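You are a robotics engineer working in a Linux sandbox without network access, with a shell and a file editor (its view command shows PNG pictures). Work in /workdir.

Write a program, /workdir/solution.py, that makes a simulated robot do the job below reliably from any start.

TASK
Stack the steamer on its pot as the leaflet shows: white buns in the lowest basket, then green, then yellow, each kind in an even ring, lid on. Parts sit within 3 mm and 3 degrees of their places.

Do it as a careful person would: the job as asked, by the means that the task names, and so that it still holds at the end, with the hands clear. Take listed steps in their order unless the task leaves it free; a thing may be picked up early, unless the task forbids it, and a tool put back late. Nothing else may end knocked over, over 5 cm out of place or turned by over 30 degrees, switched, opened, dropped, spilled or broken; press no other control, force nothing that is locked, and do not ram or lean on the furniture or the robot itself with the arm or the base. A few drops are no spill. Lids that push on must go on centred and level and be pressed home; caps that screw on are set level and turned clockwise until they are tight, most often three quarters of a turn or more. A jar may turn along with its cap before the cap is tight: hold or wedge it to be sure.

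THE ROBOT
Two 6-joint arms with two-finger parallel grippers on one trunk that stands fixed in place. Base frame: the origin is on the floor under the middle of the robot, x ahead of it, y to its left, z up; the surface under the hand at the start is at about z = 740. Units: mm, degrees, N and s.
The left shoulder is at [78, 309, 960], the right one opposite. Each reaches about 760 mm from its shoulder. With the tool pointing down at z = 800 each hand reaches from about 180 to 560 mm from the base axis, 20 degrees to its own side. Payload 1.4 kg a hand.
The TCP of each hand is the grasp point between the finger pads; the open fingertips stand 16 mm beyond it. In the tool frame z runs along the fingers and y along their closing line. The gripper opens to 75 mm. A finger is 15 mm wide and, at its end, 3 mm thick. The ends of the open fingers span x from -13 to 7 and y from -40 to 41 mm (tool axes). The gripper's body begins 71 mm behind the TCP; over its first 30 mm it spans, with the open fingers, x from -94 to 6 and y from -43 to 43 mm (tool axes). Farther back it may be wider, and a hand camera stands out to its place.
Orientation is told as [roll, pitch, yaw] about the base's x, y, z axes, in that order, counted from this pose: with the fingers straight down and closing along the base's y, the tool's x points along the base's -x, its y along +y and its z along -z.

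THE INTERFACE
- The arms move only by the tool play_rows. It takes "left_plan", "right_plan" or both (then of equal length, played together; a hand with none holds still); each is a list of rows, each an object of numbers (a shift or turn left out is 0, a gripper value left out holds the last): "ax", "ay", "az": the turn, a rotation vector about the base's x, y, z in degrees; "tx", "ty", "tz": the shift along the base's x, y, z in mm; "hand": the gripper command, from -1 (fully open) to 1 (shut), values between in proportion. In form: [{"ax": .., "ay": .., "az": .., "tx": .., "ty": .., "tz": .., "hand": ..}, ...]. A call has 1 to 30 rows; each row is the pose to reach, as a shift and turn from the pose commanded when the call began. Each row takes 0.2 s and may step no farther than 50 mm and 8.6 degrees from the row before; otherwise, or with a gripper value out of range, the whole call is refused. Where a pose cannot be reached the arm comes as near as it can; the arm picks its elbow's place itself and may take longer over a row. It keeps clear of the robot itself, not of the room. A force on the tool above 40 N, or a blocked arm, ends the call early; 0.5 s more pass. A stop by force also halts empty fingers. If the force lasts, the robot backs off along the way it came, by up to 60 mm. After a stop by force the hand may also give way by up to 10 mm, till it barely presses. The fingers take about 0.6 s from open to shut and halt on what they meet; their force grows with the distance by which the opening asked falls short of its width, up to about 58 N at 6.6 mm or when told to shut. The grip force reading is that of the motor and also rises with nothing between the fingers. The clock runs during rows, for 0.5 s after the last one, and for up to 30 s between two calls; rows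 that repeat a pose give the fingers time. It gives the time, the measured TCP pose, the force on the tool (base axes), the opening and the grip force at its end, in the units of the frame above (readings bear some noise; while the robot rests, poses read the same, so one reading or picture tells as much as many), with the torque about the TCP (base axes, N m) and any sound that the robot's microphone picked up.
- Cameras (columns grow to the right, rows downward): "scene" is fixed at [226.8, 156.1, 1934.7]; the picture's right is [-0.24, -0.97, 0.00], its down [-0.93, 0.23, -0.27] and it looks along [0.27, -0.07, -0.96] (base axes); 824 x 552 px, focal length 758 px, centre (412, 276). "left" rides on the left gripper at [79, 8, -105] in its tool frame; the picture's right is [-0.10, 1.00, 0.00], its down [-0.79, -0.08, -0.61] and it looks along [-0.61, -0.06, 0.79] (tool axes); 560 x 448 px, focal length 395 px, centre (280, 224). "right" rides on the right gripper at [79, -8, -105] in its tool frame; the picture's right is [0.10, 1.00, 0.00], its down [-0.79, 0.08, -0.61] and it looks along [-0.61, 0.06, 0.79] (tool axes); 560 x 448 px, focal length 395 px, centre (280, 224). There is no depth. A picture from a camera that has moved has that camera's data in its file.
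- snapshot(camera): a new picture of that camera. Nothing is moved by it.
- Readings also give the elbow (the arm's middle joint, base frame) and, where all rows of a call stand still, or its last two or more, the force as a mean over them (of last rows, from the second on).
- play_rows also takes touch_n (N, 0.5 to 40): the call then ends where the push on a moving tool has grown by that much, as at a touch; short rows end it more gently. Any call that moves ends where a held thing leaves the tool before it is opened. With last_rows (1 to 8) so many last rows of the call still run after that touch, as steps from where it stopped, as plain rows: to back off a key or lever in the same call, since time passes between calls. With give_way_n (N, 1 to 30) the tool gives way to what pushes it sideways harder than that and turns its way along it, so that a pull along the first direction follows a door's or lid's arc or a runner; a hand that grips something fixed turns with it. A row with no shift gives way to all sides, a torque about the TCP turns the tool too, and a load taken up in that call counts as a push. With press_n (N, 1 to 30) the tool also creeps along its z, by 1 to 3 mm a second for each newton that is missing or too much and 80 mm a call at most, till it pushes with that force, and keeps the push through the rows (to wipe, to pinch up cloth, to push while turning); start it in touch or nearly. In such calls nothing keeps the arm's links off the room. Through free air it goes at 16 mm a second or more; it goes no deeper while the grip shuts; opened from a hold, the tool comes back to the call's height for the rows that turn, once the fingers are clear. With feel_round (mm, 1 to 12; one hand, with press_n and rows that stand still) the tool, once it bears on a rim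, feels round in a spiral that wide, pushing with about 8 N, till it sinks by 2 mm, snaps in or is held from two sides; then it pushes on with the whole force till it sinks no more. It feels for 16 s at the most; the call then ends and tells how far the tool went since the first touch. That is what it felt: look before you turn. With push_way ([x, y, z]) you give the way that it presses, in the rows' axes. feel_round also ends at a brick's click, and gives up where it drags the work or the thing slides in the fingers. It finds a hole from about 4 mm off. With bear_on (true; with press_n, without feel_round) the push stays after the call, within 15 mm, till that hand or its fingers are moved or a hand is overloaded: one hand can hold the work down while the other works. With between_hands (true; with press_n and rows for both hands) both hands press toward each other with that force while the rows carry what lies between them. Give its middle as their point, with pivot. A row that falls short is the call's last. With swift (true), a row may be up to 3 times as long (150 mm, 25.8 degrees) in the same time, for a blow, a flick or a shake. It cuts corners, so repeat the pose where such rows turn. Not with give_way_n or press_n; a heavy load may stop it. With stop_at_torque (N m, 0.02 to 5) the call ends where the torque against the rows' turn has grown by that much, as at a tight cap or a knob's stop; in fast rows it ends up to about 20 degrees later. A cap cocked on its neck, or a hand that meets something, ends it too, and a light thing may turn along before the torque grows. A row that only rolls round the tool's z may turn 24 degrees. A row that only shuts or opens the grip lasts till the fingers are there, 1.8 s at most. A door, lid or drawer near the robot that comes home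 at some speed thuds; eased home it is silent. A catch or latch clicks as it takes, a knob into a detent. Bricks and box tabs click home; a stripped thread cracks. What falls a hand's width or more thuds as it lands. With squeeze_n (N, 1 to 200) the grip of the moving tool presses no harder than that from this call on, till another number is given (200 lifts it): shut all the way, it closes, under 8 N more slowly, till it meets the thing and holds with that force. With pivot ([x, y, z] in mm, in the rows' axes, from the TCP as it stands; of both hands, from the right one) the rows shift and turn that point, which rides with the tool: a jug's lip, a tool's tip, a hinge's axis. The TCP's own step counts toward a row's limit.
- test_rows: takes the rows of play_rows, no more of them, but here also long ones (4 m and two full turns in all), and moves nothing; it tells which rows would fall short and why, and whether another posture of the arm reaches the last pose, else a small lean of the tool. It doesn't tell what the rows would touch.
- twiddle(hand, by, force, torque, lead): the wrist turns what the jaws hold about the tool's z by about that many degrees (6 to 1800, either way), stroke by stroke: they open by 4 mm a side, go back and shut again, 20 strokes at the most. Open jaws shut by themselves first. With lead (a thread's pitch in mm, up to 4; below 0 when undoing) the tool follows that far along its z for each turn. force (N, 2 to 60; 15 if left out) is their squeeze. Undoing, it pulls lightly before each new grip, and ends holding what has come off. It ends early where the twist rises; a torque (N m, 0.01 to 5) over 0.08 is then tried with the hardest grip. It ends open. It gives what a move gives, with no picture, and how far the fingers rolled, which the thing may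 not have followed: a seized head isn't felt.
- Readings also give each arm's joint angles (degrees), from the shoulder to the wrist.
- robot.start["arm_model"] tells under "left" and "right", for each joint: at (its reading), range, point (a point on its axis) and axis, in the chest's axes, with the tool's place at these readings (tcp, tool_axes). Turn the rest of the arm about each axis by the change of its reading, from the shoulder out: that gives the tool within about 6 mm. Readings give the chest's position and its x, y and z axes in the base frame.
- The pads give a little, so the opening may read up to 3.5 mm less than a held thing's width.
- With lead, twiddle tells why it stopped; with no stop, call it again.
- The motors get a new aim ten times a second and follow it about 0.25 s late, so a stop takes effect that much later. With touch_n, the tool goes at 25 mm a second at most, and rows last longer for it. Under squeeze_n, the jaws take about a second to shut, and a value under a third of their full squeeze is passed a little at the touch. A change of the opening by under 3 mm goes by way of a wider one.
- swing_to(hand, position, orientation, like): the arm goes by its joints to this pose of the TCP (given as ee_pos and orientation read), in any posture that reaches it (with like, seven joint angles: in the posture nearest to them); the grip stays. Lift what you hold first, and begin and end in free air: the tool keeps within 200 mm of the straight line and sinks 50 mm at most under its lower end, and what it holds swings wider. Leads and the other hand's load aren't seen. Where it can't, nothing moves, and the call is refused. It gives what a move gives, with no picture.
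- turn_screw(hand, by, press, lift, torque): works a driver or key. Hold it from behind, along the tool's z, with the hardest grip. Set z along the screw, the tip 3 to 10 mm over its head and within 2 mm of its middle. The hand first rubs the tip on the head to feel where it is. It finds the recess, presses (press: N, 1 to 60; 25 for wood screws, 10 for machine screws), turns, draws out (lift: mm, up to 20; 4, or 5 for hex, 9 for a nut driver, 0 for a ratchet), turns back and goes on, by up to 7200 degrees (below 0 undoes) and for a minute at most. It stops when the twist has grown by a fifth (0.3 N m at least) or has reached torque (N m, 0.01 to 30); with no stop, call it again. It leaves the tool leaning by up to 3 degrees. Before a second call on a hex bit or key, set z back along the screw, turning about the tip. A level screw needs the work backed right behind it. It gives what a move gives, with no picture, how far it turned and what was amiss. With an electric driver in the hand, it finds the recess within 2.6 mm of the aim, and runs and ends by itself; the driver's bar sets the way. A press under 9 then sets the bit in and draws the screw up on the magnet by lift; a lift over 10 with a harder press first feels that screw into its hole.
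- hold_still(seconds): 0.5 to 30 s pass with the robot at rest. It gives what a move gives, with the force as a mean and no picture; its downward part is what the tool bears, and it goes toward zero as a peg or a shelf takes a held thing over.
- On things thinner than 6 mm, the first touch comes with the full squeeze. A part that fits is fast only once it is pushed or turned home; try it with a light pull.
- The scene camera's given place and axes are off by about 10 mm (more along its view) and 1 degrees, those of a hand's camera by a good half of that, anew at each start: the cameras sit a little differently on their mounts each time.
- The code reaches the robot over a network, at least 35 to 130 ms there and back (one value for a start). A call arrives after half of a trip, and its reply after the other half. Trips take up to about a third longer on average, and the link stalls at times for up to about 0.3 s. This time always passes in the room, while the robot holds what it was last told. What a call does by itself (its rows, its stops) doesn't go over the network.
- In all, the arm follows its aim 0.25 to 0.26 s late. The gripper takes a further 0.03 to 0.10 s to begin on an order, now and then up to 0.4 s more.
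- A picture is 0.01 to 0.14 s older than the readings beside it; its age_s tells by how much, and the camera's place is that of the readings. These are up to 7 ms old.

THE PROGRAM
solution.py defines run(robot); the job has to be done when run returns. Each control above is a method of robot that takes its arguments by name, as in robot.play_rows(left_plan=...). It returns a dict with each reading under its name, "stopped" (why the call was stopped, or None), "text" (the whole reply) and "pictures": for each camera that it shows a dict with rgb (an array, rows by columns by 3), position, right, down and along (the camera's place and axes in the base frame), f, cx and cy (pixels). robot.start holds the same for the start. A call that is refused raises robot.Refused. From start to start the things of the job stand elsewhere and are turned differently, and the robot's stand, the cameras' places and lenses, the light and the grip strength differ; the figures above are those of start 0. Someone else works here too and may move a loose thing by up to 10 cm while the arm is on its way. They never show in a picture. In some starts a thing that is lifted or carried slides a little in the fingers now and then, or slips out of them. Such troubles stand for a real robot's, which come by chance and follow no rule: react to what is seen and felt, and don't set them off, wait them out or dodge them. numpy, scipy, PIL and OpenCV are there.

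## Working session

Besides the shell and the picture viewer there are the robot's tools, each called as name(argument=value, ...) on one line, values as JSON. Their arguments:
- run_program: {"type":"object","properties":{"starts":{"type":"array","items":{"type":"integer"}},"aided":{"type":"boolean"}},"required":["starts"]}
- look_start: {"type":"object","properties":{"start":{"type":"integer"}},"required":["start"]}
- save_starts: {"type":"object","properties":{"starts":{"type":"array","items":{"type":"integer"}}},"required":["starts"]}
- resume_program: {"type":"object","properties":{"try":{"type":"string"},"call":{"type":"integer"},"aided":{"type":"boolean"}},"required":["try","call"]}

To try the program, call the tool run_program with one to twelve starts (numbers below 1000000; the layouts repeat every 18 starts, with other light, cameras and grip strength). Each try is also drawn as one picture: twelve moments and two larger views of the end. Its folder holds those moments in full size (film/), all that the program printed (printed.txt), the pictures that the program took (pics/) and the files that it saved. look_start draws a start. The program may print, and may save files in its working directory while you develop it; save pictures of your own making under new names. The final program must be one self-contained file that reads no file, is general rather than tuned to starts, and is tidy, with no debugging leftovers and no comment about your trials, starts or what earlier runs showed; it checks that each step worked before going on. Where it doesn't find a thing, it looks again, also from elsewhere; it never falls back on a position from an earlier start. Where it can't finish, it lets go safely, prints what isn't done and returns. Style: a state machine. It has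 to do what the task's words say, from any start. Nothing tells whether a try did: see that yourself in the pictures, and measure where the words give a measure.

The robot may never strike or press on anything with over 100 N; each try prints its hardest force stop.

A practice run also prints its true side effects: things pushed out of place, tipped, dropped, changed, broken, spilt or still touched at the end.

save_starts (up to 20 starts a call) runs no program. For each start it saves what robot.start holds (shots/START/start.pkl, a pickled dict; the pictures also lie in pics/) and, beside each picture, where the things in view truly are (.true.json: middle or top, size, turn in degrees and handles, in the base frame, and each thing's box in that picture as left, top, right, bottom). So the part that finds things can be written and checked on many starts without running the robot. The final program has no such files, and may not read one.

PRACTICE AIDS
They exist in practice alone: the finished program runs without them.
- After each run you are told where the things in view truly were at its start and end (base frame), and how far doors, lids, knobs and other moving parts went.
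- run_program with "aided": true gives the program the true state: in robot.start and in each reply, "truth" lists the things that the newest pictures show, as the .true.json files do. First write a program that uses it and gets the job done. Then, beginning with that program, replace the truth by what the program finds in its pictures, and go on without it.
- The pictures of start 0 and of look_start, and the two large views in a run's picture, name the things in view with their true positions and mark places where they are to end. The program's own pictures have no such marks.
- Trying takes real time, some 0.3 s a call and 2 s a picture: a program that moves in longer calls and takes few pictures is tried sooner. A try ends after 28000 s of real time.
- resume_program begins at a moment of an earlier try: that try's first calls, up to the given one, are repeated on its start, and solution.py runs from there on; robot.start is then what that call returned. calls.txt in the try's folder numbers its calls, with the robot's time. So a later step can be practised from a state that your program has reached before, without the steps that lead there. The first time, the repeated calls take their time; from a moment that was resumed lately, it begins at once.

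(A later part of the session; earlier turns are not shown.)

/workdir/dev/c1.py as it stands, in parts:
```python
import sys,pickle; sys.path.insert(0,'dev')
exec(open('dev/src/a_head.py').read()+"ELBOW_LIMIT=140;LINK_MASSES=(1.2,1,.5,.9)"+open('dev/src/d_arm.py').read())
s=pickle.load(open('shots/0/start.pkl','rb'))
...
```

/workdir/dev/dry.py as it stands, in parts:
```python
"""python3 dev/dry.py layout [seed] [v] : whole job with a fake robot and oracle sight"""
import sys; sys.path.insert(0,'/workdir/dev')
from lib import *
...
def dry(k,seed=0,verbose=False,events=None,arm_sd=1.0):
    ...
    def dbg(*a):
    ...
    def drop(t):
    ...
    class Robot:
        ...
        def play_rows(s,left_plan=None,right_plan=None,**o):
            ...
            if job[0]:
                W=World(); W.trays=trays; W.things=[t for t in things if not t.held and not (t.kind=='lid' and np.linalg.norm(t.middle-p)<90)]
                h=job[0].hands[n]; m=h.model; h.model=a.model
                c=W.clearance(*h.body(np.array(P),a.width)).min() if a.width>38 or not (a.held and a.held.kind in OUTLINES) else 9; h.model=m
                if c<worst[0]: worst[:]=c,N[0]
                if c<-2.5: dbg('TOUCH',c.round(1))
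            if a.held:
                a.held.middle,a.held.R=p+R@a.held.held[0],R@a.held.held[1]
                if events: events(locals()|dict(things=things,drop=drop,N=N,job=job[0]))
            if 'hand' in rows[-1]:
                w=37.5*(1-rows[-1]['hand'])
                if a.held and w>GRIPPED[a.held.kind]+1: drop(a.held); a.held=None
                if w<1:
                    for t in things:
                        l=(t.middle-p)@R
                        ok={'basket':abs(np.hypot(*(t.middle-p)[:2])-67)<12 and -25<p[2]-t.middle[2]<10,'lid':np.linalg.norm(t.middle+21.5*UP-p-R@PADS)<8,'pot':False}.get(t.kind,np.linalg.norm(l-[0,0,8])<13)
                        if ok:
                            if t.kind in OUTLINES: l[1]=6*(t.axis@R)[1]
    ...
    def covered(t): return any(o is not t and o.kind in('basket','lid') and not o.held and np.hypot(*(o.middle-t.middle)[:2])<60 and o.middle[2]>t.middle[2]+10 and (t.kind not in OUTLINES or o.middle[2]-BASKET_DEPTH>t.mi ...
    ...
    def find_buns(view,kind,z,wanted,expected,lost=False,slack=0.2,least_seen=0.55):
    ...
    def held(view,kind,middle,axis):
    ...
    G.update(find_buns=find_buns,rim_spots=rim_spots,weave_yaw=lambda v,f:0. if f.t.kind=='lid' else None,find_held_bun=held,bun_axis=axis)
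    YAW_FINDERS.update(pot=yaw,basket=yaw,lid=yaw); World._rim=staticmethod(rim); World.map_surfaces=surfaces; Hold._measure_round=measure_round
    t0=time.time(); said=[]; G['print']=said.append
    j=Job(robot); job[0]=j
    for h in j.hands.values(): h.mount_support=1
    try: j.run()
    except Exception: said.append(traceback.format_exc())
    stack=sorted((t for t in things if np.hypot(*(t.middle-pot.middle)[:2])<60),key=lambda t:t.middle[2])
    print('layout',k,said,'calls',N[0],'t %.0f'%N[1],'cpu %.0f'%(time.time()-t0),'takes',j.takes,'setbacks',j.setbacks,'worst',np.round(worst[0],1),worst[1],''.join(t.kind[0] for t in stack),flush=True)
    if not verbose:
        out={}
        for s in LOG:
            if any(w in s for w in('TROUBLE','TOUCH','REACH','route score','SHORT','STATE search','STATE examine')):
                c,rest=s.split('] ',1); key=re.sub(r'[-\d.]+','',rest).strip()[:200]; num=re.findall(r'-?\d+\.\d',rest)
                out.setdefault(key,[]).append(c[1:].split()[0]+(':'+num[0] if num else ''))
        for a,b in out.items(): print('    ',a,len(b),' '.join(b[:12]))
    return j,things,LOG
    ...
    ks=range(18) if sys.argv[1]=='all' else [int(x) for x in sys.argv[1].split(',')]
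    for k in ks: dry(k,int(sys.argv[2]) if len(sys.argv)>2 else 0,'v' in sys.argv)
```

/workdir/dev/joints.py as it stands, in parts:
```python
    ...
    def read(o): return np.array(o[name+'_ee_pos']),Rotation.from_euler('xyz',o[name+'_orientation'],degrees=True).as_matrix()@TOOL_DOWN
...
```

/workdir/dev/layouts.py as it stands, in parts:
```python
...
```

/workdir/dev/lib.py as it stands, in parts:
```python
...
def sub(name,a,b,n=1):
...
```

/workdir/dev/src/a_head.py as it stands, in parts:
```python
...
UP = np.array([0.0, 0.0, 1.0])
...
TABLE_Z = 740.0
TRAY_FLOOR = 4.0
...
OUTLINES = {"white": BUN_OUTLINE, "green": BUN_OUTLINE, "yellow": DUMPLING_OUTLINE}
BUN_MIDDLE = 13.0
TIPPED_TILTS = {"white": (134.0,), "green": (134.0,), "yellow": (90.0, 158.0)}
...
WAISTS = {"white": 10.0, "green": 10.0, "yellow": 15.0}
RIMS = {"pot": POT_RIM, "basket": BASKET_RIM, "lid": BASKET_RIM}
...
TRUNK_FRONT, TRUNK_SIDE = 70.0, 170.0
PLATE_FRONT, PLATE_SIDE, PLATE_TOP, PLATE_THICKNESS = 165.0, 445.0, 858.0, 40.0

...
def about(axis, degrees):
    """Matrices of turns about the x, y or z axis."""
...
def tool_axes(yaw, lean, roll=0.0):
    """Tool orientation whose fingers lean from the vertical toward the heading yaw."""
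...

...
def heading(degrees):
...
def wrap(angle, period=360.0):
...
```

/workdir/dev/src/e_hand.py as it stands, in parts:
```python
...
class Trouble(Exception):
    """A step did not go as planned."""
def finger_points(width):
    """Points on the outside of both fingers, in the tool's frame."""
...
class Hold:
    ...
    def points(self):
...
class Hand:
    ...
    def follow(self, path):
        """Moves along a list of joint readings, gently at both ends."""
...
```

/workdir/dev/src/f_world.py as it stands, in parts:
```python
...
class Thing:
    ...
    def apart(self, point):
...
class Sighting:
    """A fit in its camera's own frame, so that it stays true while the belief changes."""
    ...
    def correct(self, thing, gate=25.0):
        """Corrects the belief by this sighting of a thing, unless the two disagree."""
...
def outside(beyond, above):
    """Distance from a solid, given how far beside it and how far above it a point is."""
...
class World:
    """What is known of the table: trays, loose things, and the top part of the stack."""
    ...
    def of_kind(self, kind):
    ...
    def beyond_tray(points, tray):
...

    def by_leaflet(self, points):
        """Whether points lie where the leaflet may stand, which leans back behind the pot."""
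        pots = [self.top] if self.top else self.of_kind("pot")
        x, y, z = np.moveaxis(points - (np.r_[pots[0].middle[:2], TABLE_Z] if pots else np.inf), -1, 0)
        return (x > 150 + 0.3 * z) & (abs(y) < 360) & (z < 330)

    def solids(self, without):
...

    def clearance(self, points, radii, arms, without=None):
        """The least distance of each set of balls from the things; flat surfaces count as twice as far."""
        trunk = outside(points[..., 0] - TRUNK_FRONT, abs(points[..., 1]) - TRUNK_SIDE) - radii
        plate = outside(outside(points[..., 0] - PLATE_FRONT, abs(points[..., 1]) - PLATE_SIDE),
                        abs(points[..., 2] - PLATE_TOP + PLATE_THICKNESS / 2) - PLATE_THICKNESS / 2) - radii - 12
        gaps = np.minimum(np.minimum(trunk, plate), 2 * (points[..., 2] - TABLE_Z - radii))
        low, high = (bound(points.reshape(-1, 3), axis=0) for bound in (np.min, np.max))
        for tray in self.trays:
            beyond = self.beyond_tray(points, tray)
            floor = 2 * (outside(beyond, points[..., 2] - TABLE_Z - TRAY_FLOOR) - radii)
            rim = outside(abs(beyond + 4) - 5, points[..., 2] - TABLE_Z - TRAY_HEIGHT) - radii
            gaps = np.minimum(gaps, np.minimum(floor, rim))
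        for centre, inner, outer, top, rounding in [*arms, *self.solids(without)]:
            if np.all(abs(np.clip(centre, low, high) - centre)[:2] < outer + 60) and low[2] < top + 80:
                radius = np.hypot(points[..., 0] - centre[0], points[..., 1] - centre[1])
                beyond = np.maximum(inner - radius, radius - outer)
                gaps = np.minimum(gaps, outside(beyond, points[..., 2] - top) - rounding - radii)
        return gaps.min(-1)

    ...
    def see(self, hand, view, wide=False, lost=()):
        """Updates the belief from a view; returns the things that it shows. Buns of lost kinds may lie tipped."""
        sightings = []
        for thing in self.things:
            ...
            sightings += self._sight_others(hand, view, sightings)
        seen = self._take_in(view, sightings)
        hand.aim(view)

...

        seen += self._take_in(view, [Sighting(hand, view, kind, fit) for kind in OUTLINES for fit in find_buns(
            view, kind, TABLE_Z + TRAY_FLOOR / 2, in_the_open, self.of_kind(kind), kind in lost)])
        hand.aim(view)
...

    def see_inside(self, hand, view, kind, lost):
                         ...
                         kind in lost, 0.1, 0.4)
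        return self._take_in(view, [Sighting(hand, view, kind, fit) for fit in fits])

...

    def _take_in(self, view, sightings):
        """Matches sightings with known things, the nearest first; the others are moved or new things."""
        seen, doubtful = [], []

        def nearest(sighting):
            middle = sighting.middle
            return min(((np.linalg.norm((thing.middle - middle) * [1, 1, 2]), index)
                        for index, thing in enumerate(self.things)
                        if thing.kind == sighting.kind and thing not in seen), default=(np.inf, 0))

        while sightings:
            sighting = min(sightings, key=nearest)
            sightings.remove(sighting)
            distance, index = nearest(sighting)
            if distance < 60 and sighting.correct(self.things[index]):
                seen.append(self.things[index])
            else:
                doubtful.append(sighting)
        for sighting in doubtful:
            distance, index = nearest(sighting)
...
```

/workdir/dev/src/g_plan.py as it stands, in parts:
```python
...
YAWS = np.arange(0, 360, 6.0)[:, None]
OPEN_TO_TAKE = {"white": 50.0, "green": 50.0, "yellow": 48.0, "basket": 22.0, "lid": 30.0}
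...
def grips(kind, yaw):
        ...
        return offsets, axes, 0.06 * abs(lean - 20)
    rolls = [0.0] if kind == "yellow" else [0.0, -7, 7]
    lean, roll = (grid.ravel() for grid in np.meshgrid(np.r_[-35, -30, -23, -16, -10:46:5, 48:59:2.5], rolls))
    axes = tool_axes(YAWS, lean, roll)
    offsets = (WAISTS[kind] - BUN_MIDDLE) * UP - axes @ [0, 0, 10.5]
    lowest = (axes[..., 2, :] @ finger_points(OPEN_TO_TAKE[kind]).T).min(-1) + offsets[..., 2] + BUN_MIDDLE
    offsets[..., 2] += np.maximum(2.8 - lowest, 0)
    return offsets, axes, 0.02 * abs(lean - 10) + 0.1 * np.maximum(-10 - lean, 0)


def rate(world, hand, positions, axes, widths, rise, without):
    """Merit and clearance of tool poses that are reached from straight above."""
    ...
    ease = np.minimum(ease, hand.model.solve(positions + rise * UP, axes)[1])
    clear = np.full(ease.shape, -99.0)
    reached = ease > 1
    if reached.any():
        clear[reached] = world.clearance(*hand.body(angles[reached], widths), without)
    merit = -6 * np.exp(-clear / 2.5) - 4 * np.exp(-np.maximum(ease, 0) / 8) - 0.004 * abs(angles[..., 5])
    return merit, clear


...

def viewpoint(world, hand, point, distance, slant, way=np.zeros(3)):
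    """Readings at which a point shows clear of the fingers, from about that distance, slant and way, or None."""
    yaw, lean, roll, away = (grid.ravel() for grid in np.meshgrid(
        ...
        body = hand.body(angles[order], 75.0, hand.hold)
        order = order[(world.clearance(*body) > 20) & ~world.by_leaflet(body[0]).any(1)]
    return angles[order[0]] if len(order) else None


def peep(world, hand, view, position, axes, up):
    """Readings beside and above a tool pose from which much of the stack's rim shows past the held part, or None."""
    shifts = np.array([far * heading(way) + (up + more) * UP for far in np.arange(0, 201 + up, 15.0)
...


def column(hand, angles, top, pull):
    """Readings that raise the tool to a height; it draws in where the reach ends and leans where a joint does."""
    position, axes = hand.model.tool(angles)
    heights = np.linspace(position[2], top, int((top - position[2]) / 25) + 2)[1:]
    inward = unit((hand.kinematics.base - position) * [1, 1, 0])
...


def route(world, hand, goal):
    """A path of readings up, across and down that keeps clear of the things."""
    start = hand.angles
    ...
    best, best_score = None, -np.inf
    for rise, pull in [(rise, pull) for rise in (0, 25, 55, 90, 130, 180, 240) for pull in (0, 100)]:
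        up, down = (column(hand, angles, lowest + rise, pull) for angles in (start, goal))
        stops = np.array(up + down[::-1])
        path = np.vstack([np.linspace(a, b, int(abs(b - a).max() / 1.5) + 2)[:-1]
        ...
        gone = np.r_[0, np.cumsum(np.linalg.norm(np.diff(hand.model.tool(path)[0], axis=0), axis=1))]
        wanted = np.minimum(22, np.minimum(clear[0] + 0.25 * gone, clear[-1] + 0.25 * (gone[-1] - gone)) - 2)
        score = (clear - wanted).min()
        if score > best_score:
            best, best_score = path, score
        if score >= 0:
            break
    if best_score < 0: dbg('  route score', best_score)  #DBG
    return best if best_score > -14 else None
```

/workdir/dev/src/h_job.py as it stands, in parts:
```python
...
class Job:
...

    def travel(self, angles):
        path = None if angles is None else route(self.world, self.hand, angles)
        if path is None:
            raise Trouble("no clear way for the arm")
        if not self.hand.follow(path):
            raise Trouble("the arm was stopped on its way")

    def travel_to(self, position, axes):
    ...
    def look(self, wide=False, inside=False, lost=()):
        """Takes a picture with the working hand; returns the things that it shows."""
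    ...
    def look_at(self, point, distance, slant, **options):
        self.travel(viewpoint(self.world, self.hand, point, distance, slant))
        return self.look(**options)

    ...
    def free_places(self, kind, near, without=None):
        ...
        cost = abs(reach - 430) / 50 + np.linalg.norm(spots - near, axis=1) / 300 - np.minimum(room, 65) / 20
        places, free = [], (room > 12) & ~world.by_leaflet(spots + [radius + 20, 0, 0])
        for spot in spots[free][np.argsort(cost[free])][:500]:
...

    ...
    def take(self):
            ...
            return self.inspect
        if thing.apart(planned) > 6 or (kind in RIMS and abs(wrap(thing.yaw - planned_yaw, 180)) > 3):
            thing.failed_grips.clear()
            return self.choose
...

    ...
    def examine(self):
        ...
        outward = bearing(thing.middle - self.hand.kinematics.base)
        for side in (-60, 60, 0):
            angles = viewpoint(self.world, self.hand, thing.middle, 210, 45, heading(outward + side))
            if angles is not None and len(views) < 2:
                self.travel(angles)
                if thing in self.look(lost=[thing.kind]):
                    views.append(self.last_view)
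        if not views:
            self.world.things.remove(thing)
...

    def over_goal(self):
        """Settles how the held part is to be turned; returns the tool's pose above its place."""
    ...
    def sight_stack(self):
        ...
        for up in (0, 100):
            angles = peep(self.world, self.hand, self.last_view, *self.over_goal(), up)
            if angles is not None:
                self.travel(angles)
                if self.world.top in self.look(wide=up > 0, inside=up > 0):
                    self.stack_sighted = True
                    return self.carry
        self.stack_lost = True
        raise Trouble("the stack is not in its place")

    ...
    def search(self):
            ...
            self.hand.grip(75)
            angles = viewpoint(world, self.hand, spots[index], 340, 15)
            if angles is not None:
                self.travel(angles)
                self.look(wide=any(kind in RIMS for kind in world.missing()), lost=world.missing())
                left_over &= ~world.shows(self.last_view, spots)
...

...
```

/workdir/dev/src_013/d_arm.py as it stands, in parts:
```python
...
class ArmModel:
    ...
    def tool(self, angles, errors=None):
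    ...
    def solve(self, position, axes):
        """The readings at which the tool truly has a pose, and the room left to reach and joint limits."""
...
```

```bash
cd /workdir && cat > /tmp/ed4.py <<'E'
import sys; sys.path.insert(0,'/workdir/dev')
from lib import sub
# leaflet depth
sub('f_world.py','''    def by_leaflet(self, points):
        """Whether points lie where the leaflet may stand, which leans back behind the pot."""
        pots = [self.top] if self.top else self.of_kind("pot")
        x, y, z = np.moveaxis(points - (np.r_[pots[0].middle[:2], TABLE_Z] if pots else np.inf), -1, 0)
        return (x > 150 + 0.3 * z) & (abs(y) < 360) & (z < 330)
''','''    def by_leaflet(self, points):
        """How deep points lie in the room where the leaflet may stand, which leans back behind the pot."""
        pots = [self.top] if self.top else self.of_kind("pot")
        x, y, z = np.moveaxis(points - np.r_[pots[0].middle[:2] if pots else (500, 130), TABLE_Z], -1, 0)
        return np.maximum(x - 150 - 0.3 * z, 0) * (abs(y) < 360) * (z < 330)
''')
sub('f_world.py','''    def clearance(self, points, radii, arms, without=None):
        """The least distance of each set of balls from the things; flat surfaces count as twice as far."""
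        trunk = outside(points[..., 0] - TRUNK_FRONT, abs(points[..., 1]) - TRUNK_SIDE) - radii
        plate = outside(outside(points[..., 0] - PLATE_FRONT, abs(points[..., 1]) - PLATE_SIDE),
                        abs(points[..., 2] - PLATE_TOP + PLATE_THICKNESS / 2) - PLATE_THICKNESS / 2) - radii - 12
''','''    def clearance(self, points, radii, arms, without=None, rise=0.0):
        """The least distance of each set of balls, which may yet rise, from the things.

        Flat surfaces count as twice as far.
        """
        trunk = outside(points[..., 0] - TRUNK_FRONT, abs(points[..., 1]) - TRUNK_SIDE) - radii
        plate = outside(outside(points[..., 0] - PLATE_FRONT, abs(points[..., 1]) - PLATE_SIDE),
                        np.maximum(points[..., 2] - PLATE_TOP, PLATE_BOTTOM - rise - points[..., 2])) - radii - 12
''')
sub('a_head.py','PLATE_FRONT, PLATE_SIDE, PLATE_TOP, PLATE_THICKNESS = 165.0, 445.0, 858.0, 40.0','PLATE_FRONT, PLATE_SIDE, PLATE_TOP, PLATE_BOTTOM = 165.0, 445.0, 858.0, 818.0')
sub('f_world.py','''        seen, doubtful = [], []

        def nearest(sighting):
            middle = sighting.middle
            return min(((np.linalg.norm((thing.middle - middle) * [1, 1, 2]), index)
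                        for index, thing in enumerate(self.things)
                        if thing.kind == sighting.kind and thing not in seen), default=(np.inf, 0))

        while sightings:
            sighting = min(sightings, key=nearest)
            sightings.remove(sighting)
            distance, index = nearest(sighting)
            if distance < 60 and sighting.correct(self.things[index]):
                seen.append(self.things[index])
            else:
                doubtful.append(sighting)
''','''        seen, doubtful = [], []

        def nearest(sighting, shift=0.0):
            middle = sighting.middle + shift
            return min(((np.linalg.norm((thing.middle - middle) * [1, 1, 2]), index)
                        for index, thing in enumerate(self.things)
                        if thing.kind == sighting.kind and thing not in seen), default=(np.inf, 0))

        while sightings:
            shift = 0.0 if seen else self._common_shift(sightings)
            (distance, index), sighting = min(((nearest(one, shift), one) for one in sightings), key=lambda pair: pair[0])
            sightings.remove(sighting)
            if distance < 60 and sighting.correct(self.things[index]):
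                seen.append(self.things[index])
            else:
                doubtful.append(sighting)
''')
sub('f_world.py','''    def _take_in(self, view, sightings):
''','''    def _common_shift(self, sightings):
        """The shift that brings the most sightings onto known things, a short one being favoured."""
        shifts = np.reshape([thing.middle - middle for kind, middle in [(one.kind, one.middle) for one in sightings]
                             for thing in self.things if thing.kind == kind], (-1, 3))
        options = np.vstack([np.zeros(3), shifts])
        votes = np.exp(-np.square(options[:, None] - shifts).sum(-1) / 15 ** 2).sum(1)
        return options[np.argmax(votes - np.linalg.norm(options, axis=1) / 25)]

    def _take_in(self, sightings, view):
''')
sub('f_world.py','seen = self._take_in(view, sightings)','seen = self._take_in(sightings, view)')
sub('f_world.py','''        seen += self._take_in(view, [Sighting(hand, view, kind, fit) for kind in OUTLINES for fit in find_buns(
            view, kind, TABLE_Z + TRAY_FLOOR / 2, in_the_open, self.of_kind(kind), kind in lost)])''','''        seen += self._take_in([Sighting(hand, view, kind, fit) for kind in OUTLINES for fit in find_buns(
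            view, kind, TABLE_Z + TRAY_FLOOR / 2, in_the_open, self.of_kind(kind), kind in lost)], view)''')
sub('f_world.py','return self._take_in(view, [Sighting(hand, view, kind, fit) for fit in fits])','return self._take_in([Sighting(hand, view, kind, fit) for fit in fits], view)')
# grips
sub('g_plan.py','''    rolls = [0.0] if kind == "yellow" else [0.0, -7, 7]
    lean, roll = (grid.ravel() for grid in np.meshgrid(np.r_[-35, -30, -23, -16, -10:46:5, 48:59:2.5], rolls))
    axes = tool_axes(YAWS, lean, roll)
    offsets = (WAISTS[kind] - BUN_MIDDLE) * UP - axes @ [0, 0, 10.5]
    lowest = (axes[..., 2, :] @ finger_points(OPEN_TO_TAKE[kind]).T).min(-1) + offsets[..., 2] + BUN_MIDDLE
    offsets[..., 2] += np.maximum(2.8 - lowest, 0)
    return offsets, axes, 0.02 * abs(lean - 10) + 0.1 * np.maximum(-10 - lean, 0)
''','''    # At the end of the reach, a higher grip keeps the camera off the table.
    stances = [(lean, 0) for lean in np.r_[-35, -30, -23, -16, -10:46:5, 48:56:2.5]]
    stances += [(lean, higher) for lean in np.arange(53, 62, 2.0) for higher in (3, 6, 9)]
    lean, higher, roll = np.array([(*stance, roll) for stance in stances
                                   for roll in ([0] if kind == "yellow" else [0, -7, 7])]).T
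    axes = tool_axes(YAWS, lean, roll)
    offsets = (WAISTS[kind] - BUN_MIDDLE + higher[:, None]) * UP - axes @ [0, 0, 10.5]
    lowest = (axes[..., 2, :] @ finger_points(OPEN_TO_TAKE[kind]).T).min(-1) + offsets[..., 2] + BUN_MIDDLE
    offsets[..., 2] += np.maximum(2.8 - lowest, 0)
    return offsets, axes, 0.02 * abs(lean - 10) + 0.1 * np.maximum(-10 - lean, 0) + 0.25 * higher
''')
sub('g_plan.py','''    clear = np.full(ease.shape, -99.0)
    reached = ease > 1
    if reached.any():
        clear[reached] = world.clearance(*hand.body(angles[reached], widths), without)
    merit = -6 * np.exp(-clear / 2.5) - 4 * np.exp(-np.maximum(ease, 0) / 8) - 0.004 * abs(angles[..., 5])
    return merit, clear
''','''    clear, risk = np.full(ease.shape, -99.0), 0.004 * abs(angles[..., 5])
    reached = ease > 1
    if reached.any():
        body = hand.body(angles[reached], widths)
        clear[reached] = world.clearance(*body, without, rise)
        risk[reached] += 0.05 * world.by_leaflet(body[0]).max(-1) + 0.04 * overhang(*body[:2], 32)
    return -6 * np.exp(-clear / 2.5) - 4 * np.exp(-np.maximum(ease, 0) / 8) - risk, clear
''')
sub('g_plan.py','''def rate(world''','''def overhang(points, radii, margin):
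    """How far each set of balls has to go forward to rise past the robot's plate by a margin."""
    under = (points[..., 2] - radii < PLATE_TOP) & (abs(points[..., 1]) < PLATE_SIDE + margin)
    return (under * (PLATE_FRONT + margin + radii - points[..., 0])).max(-1, initial=0)


def rate(world''')
sub('g_plan.py','''def viewpoint(world, hand, point, distance, slant, way=np.zeros(3)):
    """Readings at which a point shows clear of the fingers, from about that distance, slant and way, or None."""''','''def viewpoints(world, hand, point, distance, slant, way=np.zeros(3)):
    """Some readings at which a point shows clear of the fingers, from about that distance, slant and way."""''')
sub('g_plan.py','''        order = order[(world.clearance(*body) > 20) & ~world.by_leaflet(body[0]).any(1)]
    return angles[order[0]] if len(order) else None
''','''        off_leaflet = world.by_leaflet(body[0]).max(1) <= np.clip(world.by_leaflet(point) - 50, 0, 50)
        order = order[(world.clearance(*body) > 20) & off_leaflet]
    return [angles[order[rank]] for rank in (0, 5, 25, 100) if rank < len(order)]
''')
sub('g_plan.py','''def column(hand, angles, top, pull):
    """Readings that raise the tool to a height; it draws in where the reach ends and leans where a joint does."""
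    position, axes = hand.model.tool(angles)
''','''def column(hand, angles, top, pull, margin):
    """Readings that raise the tool to a height.

    It comes out from under the robot's plate, draws in where the reach ends and leans where a joint does.
    """
    position, axes = hand.model.tool(angles)
    position = position + [overhang(*hand.body(angles, hand.width, hand.hold)[:2], margin), 0, 0]
''')
sub('g_plan.py','''    """A path of readings up, across and down that keeps clear of the things."""''','''    """A path of readings up, across and down that keeps clear of the things, or None."""''')
sub('g_plan.py','''    for rise, pull in [(rise, pull) for rise in (0, 25, 55, 90, 130, 180, 240) for pull in (0, 100)]:
        up, down = (column(hand, angles, lowest + rise, pull) for angles in (start, goal))
''','''    for rise, style in product((0, 25, 55, 90, 130, 180, 240), ((0, 35), (100, 35), (0, 15))):
        up, down = (column(hand, angles, lowest + rise, *style) for angles in (start, goal))
''')
sub('g_plan.py','''        wanted = np.minimum(22, np.minimum(clear[0] + 0.25 * gone, clear[-1] + 0.25 * (gone[-1] - gone)) - 2)
        score = (clear - wanted).min()
        if score > best_score:
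            best, best_score = path, score
        if score >= 0:
            break
    if best_score < 0: dbg('  route score', best_score)  #DBG
    return best if best_score > -14 else None
''','''        # Near its ends a path need not be much clearer than they are.
        score, least = ((clear - np.minimum(most, np.minimum(
            clear[0] + gain * gone, clear[-1] + gain * (gone[-1] - gone)) - 2)).min() for most, gain in ((22, 0.25), (8, 0.1)))
        if least > -2 and score > best_score:
            best, best_score = path, score
        if score >= 0:
            break
    if best_score < -4: dbg('  route score', round(best_score, 1))  #DBG
    return best
''')
sub('h_job.py','''    def travel(self, angles):
        path = None if angles is None else route(self.world, self.hand, angles)
        if path is None:
            raise Trouble("no clear way for the arm")
        if not self.hand.follow(path):
            raise Trouble("the arm was stopped on its way")
''','''    def try_travel(self, options):
        """Moves to the first of some readings to which there is a clear way; returns whether there is one."""
        for angles in options:
            path = route(self.world, self.hand, angles)
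            if path is not None:
                if not self.hand.follow(path):
                    raise Trouble("the arm was stopped on its way")
                return True
        return False

    def travel(self, *options):
        if not self.try_travel(options):
            raise Trouble("no clear way for the arm")
''')
sub('h_job.py','self.travel(viewpoint(self.world, self.hand, point, distance, slant))','self.travel(*viewpoints(self.world, self.hand, point, distance, slant))')
sub('h_job.py','''        places, free = [], (room > 12) & ~world.by_leaflet(spots + [radius + 20, 0, 0])''','''        cost += np.maximum(PLATE_FRONT + 100 + radius - spots[:, 0], 0) / 20
        places, free = [], (room > 12) & (world.by_leaflet(spots + [radius + 20, 0, 0]) == 0)''')
sub('h_job.py','''        for side in (-60, 60, 0):
            angles = viewpoint(self.world, self.hand, thing.middle, 210, 45, heading(outward + side))
            if angles is not None and len(views) < 2:
                self.travel(angles)
                if thing in self.look(lost=[thing.kind]):
                    views.append(self.last_view)
''','''        for side, distance, slant in ((-60, 210, 45), (60, 210, 45), (0, 210, 45), (0, 300, 20)):
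            if (len(views) < 2 and self.try_travel(viewpoints(self.world, self.hand, thing.middle, distance, slant,
                                                              heading(outward + side)))
                    and thing in self.look(lost=[thing.kind])):
                views.append(self.last_view)
''')
sub('h_job.py','''            angles = peep(self.world, self.hand, self.last_view, *self.over_goal(), up)
            if angles is not None:
                self.travel(angles)
                if self.world.top in self.look(wide=up > 0, inside=up > 0):
                    self.stack_sighted = True
                    return self.carry
''','''            if (self.try_travel(peeps(self.world, self.hand, self.last_view, *self.over_goal(), up))
                    and self.world.top in self.look(wide=up > 0, inside=up > 0)):
                self.stack_sighted = True
                return self.carry
''')
sub('g_plan.py','''def peep(world, hand, view, position, axes, up):
    """Readings beside and above a tool pose from which much of the stack's rim shows past the held part, or None."""''','''def peeps(world, hand, view, position, axes, up):
    """Some readings beside and above a tool pose from which much of the stack's rim shows past the held part."""''')
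sub('g_plan.py','''  #DBG
    return angles[order[0]] if len(order) else None
''','''  #DBG
    return angles[order[::15]]
''')
sub('h_job.py','''            angles = viewpoint(world, self.hand, spots[index], 340, 15)
            if angles is not None:
                self.travel(angles)
''','''            if self.try_travel(viewpoints(world, self.hand, spots[index], 340, 15)):
''')
E
python3 /tmp/ed4.py && python3 dev/build.py && (timeout 570 python3 dev/dry.py 0,1,2,3,4,5,6,7,8 > /tmp/d1.txt 2>&1 &  timeout 570 python3 dev/dry.py 9,10,11,12,13,14,15,16,17 > /tmp/d2.txt 2>&1; wait); cat /tmp/d1.txt /tmp/d2.txt | cut -c1-200
```

```text
2272 lines
layout 0 ['The steamer is stacked and filled.'] calls 513 t 848 cpu 56 takes 24 setbacks 0 worst -0.4 310 pwwwwwbgggggbyyyybl
     STATE examine 1 386
layout 1 ['The steamer is stacked and filled.'] calls 421 t 661 cpu 43 takes 19 setbacks 0 worst 0.5 244 pwwwwwbgggggbyyyybl
     STATE examine 1 173
layout 2 ['The steamer is stacked and filled.'] calls 489 t 786 cpu 50 takes 18 setbacks 0 worst 2.6 179 pwwwwwbgggggbyyyybl
     STATE search 1 23
layout 3 ['The steamer is stacked and filled.'] calls 498 t 810 cpu 60 takes 23 setbacks 0 worst 4.0 215 pwwwwwbgggggbyyyybl
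     STATE examine 2 53 336
layout 4 ['The steamer is stacked and filled.'] calls 516 t 850 cpu 71 takes 24 setbacks 0 worst 4.4 268 pwwwwwbgggggbyyyybl
     STATE examine 2 191 370
layout 5 ['The steamer is stacked and filled.'] calls 567 t 962 cpu 67 takes 26 setbacks 0 worst 3.1 462 pwwwwwbgggggbyyyybl
     STATE examine 4 53 376 382 387
layout 6 ['The steamer is stacked and filled.'] calls 413 t 651 cpu 44 takes 19 setbacks 0 worst 1.4 216 pwwwwwbgggggbyyyybl
layout 7 ['The steamer is stacked and filled.'] calls 485 t 786 cpu 56 takes 23 setbacks 0 worst -0.4 235 pwwwwwbgggggbyyyybl
layout 9 ['The steamer is stacked and filled.'] calls 476 t 782 cpu 47 takes 21 setbacks 0 worst 3.4 242 pwwwwwbgggggbyyyybl
     STATE examine 4 53 58 201 348
     route score 2 393:-14.5 401:-6.1
layout 10 ['The steamer is stacked and filled.'] calls 419 t 663 cpu 47 takes 19 setbacks 0 worst -0.3 203 pwwwwwbgggggbyyyybl
     STATE examine 1 53
layout 11 ['The steamer is stacked and filled.'] calls 428 t 691 cpu 47 takes 19 setbacks 0 worst 2.5 213 pwwwwwbgggggbyyyybl
     STATE examine 2 53 300
     route score 2 218:-7.9 226:-7.9
layout 12 ['The steamer is stacked and filled.'] calls 481 t 805 cpu 62 takes 22 setbacks 0 worst 0.2 103 pwwwwwbgggggbyyyybl
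     STATE examine 2 53 197
     route score 2 398:-8.0 405:-8.5
layout 13 ['The steamer is stacked and filled.'] calls 510 t 819 cpu 52 takes 18 setbacks 0 worst 3.0 203 pwwwwwbgggggbyyyybl
     STATE search 1 23
layout 14 ['The steamer is stacked and filled.'] calls 432 t 689 cpu 59 takes 19 setbacks 0 worst -4.7 291 pwwwwwbgggggbyyyybl
     STATE examine 3 53 59 65
     route score 3 90:-11.6 97:-10.8 266:-7.9
     TOUCH 2 291:-4.7 292:-4.7
layout 15 ['The steamer is stacked and filled.'] calls 536 t 871 cpu 55 takes 21 setbacks 0 worst -0.6 219 pwwwwwbgggggbyyyybl
     STATE search 1 23
layout 16 ['The steamer is stacked and filled.'] calls 575 t 962 cpu 66 takes 27 setbacks 0 worst -0.6 265 pwwwwwbgggggbyyyybl
     STATE examine 3 53 232 413
layout 17 ['The steamer is stacked and filled.'] calls 502 t 811 cpu 52 takes 18 setbacks 0 worst -2.3 362 pwwwwwbgggggbyyyybl
     STATE search 1 23
     STATE examine 1 274
```

```bash
cd /workdir && (timeout 400 python3 dev/dry.py 8 0 v > /tmp/d8.txt 2>&1 & timeout 400 python3 dev/dry.py 14 0 v > /tmp/d14.txt 2>&1; wait); grep -E "CHOSEN|TROUBLE|TOUCH|route|STATE (sea[r]|exam)|layout" /tmp/d8.txt | cut -c1-150 | head -50; echo; awk -F'[][ ]' '$2>=284 && $2<=294' /tmp/d14.txt | cut -c1-170
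```

```text
[28 53] CHOSEN left basket [288.8 442.4 798. ] tool (-24 20 -0) goal [392.7 225.8 861.9] 0.9948354867642326
[53 85] CHOSEN left white [465.1 -97.4 757.1] tool (60 -5 -7) goal [362.3 247.1 832.1] None
[72 113] CHOSEN left white [ 306.2 -193.9  752.9] tool (-114 15 7) goal [362.7 202.4 831.9] None
[91 143] CHOSEN left white [ 366.  -157.1  757.5] tool (-30 40 0) goal [405.3 261.7 831.9] None
[110 173] CHOSEN left white [313.3  -4.2 756.8] tool (-48 35 0) goal [405.6 189.1 831.9] None
[130 206] CHOSEN right white [174.  -72.9 753.2] tool (0 -30 0) goal [404.  32. 757.] None
[147 235] CHOSEN left white [404.  32. 757.] tool (-36 30 0) goal [432.  225.6 831.9] None
[166 264] CHOSEN left basket [288.3 609.4 797.9] tool (30 20 0) goal [393.7 225.6 908.9] 0.24984200763874298
[191 300] CHOSEN left green [545.3  37.7 753. ] tool (84 -5 0) goal [362.8 248.  879. ] None
[210 328] CHOSEN left green [337.1 -57.6 757.1] tool (-48 15 0) goal [363.  203.1 879.1] None
[229 356] CHOSEN left green [323.1 103.5 757.1] tool (-66 -5 0) goal [405.5 262.  878.9] None
[248 384] CHOSEN left green [202.7 162.1 752.9] tool (-36 -10 -7) goal [405.8 189.2 879. ] None
[268 415] CHOSEN right green [199.   92.5 753.6] tool (156 57 -7) goal [356. -16. 757.] None
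[286 448] CHOSEN left green [356. -16. 757.] tool (-48 30 -0) goal [432.  225.7 878.9] None
[305 478] CHOSEN left basket [458.5 447.  798. ] tool (24 20 0) goal [393.8 225.6 955.9] 0.2497890888118443
[330 511] STATE examine
[335 523] CHOSEN left yellow [ 312.7 -129.6  757. ] tool (-90 15 0) goal [359.1 225.5 926. ] None
[354 551] CHOSEN left yellow [ 572.7 -103.9  753. ] tool (-12 48 0) goal [393.6 260.5 925.9] None
[373 581] CHOSEN left yellow [ 236.5 -151.5  757.2] tool (-150 45 0) goal [393.8 190.9 925.9] None
[393 616] CHOSEN left yellow [225.6 218.8 752.7] tool (-66 -10 0) goal [428.4 225.8 925.9] None
[412 643] CHOSEN left lid [454.6 606.9 767.9] tool (88 -0 -20) goal [393.5 225.7 972.9] 0.3842409771691697
layout 8 ['The steamer is stacked and filled.'] calls 439 t 685 cpu 171 takes 20 setbacks 0 worst -0.7 136 pwwwwwbgggggbyyyybl

[285 463]  look left [460.  89. 995.] byygygggg
[285 463] CHECK green [[-0.1, -0.2, 0.1], [0.7, 0.6, 0.1], [-0.1, 0.1, 0.1], [-0.0, -0.2, 0.2]]
[285 463] STATE choose
[285 463] CHOSEN left green [ 239.2 -180.6  753.1] tool (-150 40 0) goal [522.1  72.9 879.1] None
[285 463] STATE take
[288 469]  look left [ 245. -177.  798.] yg
[289 471]   slide [  0.4  -0.7 -19.4] [-0.1 -0.  -0. ] err [-0.  0. -0.] lag [ 0. -0.  0.]
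[290 471]   slide [  0.2  -0.2 -12. ] [ 0.  0. -0.] err [-0.  0. -0.] lag [ 0. -0.  0.]
[291 472] TOUCH -4.7
[291 472]   slide [ 0.2 -0.2 -8. ] [ 0.  0. -0.] err [-0.  0. -0.] lag [ 0. -0.  0.]
[292 473] TOUCH -4.7
[293 475]   slide [-0.8  0.8 40.1] [-0. -0.  0.] err [-0.  0. -0.] lag [ 0. -0.  0.]
[293 475] STATE carry
[293 475]   set-down yaw 120.0 clear 3.5 tool (-30 40 -0)
```

```bash
cd /workdir && cat > /tmp/ed5.py <<'E'
import sys; sys.path.insert(0,'/workdir/dev')
from lib import sub
sub('h_job.py','''        if thing.apart(planned) > 6 or (kind in RIMS and abs(wrap(thing.yaw - planned_yaw, 180)) > 3):
''','''        room = world.clearance(*hand.body(hand.model.solve(thing.middle + offset, axes)[0], hand.width), thing)
        if room < -1.5 or thing.apart(planned) > 6 or (kind in RIMS and abs(wrap(thing.yaw - planned_yaw, 180)) > 3):
''')
E
python3 /tmp/ed5.py && python3 - <<'E'
s=open('/workdir/dev/dry.py').read()
s=s.replace("""                if events: events(locals()|dict(things=things,drop=drop,N=N,job=job[0]))
""","""                if events and len(rows)>8 and rng.random()<events:
                    t=a.held; a.held=None; a.width=0.; q=P[rng.integers(len(P))]; pp,RR=a.model.tool(q); t.middle=pp+RR@t.held[0]; t.held=None
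                    for _ in range(200):
                        d=[np.hypot(*(o.middle-t.middle)[:2]) for o in things]
                        r=17 if t.kind in OUTLINES else 70
                        if t.middle[0]>200 and all(o is t or (o.kind in OUTLINES and (x>r+17 or covered(o))) or (o.kind not in OUTLINES and (x>r+85 or (x<45 and r<20 and o.kind!='lid'))) for o,x in zip(things,d)): break
                        t.middle[:2]+=rng.normal(size=2)*15
                    if t.kind in OUTLINES and rng.random()<0.6: t.R=about(2,rng.uniform(0,360))@about(1,rng.choice(TIPPED_TILTS[t.kind]))
                    t.middle[2]=1000; drop(t); dbg('EVENT drop',t.kind,t.middle.round(),t.tipped)
            elif events and len(rows)>8 and N[0]>25 and rng.random()<events/3:
                c=[t for t in things if np.hypot(*(t.middle-pot.middle)[:2])>70]
                if c:
                    t=job[0].thing and min(c,key=lambda t:np.linalg.norm(t.middle-job[0].thing.middle)); t=t if t and rng.random()<0.7 else c[rng.integers(len(c))]
                    for _ in range(50):
                        m=t.middle+heading(rng.uniform(0,360))*rng.uniform(30,100); r=17 if t.kind in OUTLINES else 70
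                        if m[0]>190+r and min(np.hypot(m[0]-60,abs(m[1])-300),999)<690 and all(o is t or np.hypot(*(o.middle-m)[:2])>r+(25 if o.kind in OUTLINES else 90) for o in things) and min(abs(World.beyond_tray(m,x)+4) for x in trays)>r+6:
                            t.middle=m; t.R=about(2,rng.uniform(-30,30))@t.R; drop(t); dbg('EVENT move',t.kind,m.round()); break
""")
s=s.replace("'STATE examine')","'STATE examine','EVENT')").replace("'v' in sys.argv)","'v' in sys.argv,0.1 if 'e' in sys.argv else None)")
s=s.replace("''.join(t.kind[0] for t in stack)","''.join(t.kind[0].upper() if t.tipped else t.kind[0] for t in stack)")
open('/workdir/dev/dry.py','w').write(s)
E
(timeout 570 python3 dev/dry.py 14,0,1,3,4 1 e > /tmp/d1.txt 2>&1 &  timeout 570 python3 dev/dry.py 9,10,11,12,16 1 e > /tmp/d2.txt 2>&1; wait); cat /tmp/d1.txt /tmp/d2.txt | cut -c1-200
```

```text
layout 14 ['The steamer is stacked and filled.'] calls 518 t 857 cpu 80 takes 24 setbacks 0 worst 0.1 252 pwwwwwbgggggbyyyybl
     STATE examine 5 53 58 179 383 390
     EVENT move white [    ] 2 176 178
     EVENT move yellow [  ] 1 382
layout 0 ['Not done: the green buns, the basket for the yellow buns, the yellow buns, the lid. Last trouble: the next part is not found or cannot be gripped.'] calls 419 t 700 cpu 119 takes 20 setback
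     EVENT drop basket [   ] False 1 177
     TROUBLE the part slipped out 1 178
     STATE search 5 179 402 406 410 414
     EVENT move green [    ] 3 243 265 273
     STATE examine 3 266 277 320
     TROUBLE the next part is not found or cannot be gripped 5 401 405 409 413 417
layout 1 ['The steamer is stacked and filled.'] calls 641 t 1035 cpu 106 takes 23 setbacks 2 worst 3.0 263 pwwwwwbgggggbyyyybl
     STATE search 3 23 176 222
     STATE examine 7 141 203 243 321 342 364 414
     EVENT drop white [    ] False 1 174
     TROUBLE the part slipped out 2 175 221
     EVENT drop white [   ] True 1 220
layout 3 ['The steamer is stacked and filled.'] calls 1503 t 2877 cpu 260 takes 64 setbacks 17 worst 2.3 1352 pwwwwwbgggggbyyyybl
layout 9 ['The steamer is stacked and filled.'] calls 502 t 830 cpu 62 takes 22 setbacks 1 worst 3.2 221 pwwwwwbgggggbyyyybl
     STATE examine 3 53 180 258
     EVENT drop green [   ] False 1 234
     TROUBLE the part slipped out 1 235
     STATE search 1 236
     EVENT move green [  ] 1 253
     route score 1 264:-4.0
layout 10 ['The steamer is stacked and filled.'] calls 582 t 955 cpu 60 takes 22 setbacks 1 worst 2.9 182 pwwwwwbgggggbyyyybl
     STATE search 2 23 439
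     STATE examine 4 143 451 509 531
     EVENT drop yellow [   ] True 1 437
     TROUBLE the part slipped out 1 438
layout 11 ['The steamer is stacked and filled.'] calls 895 t 1605 cpu 138 takes 38 setbacks 10 worst 2.3 378 pwwwwwbgggggbyyyybl
     STATE examine 21 53 179 217 239 297 338 361 389 425 447 470 493
     EVENT drop green [  ] False 1 212
     TROUBLE the part slipped out 7 213 232 405 510 557 704 807
     STATE search 8 214 233 291 406 511 558 705 835
     EVENT drop green [  ] True 4 231 404 509 556
     EVENT move green [  ] 3 286 366 522
     TROUBLE the part was not where it had been seen 3 290 693 834
     EVENT move yellow [    ] 2 433 758
     EVENT drop yellow [    ] False 1 703
     EVENT drop yellow [   ] False 1 806
layout 12 ['The steamer is stacked and filled.'] calls 735 t 1316 cpu 115 takes 32 setbacks 8 worst 3.0 103 pwwwwwbgggggbyyyybl
     STATE examine 13 53 73 196 259 327 333 439 494 555 578 621 645
     EVENT drop white [  ] False 2 68 181
     TROUBLE the part slipped out 5 69 182 475 547 662
     STATE search 6 70 183 309 476 548 663
     EVENT move white [   ] 1 194
     EVENT move basket [  ] 2 222 229
     TROUBLE the part was not where it had been seen 3 226 233 308
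     EVENT move green [    ] 2 282 304
     route score 3 306:-11.5 396:-7.4 403:-6.2
     EVENT drop yellow [    ] True 2 474 546
     EVENT drop yellow [   ] False 1 661
     EVENT move yellow [  ] 1 665
layout 16 ['The steamer is stacked and filled.'] calls 676 t 1143 cpu 120 takes 29 setbacks 3 worst 2.7 674 pwwwwwbgggggbyyyybl
     STATE examine 5 53 199 207 399 625
     EVENT move green [   ] 1 204
     EVENT move basket [  ] 1 268
     TROUBLE the next part is not found or cannot be gripped 1 306
     STATE search 2 307 459
     EVENT move green [    ] 2 368 403
     route score 2 444:-4.2 477:-8.8
     TROUBLE the part was not where it had been seen 1 446
     EVENT drop basket [  ] False 1 457
     TROUBLE the part slipped out 1 458
     EVENT move yellow [    ] 1 624
```

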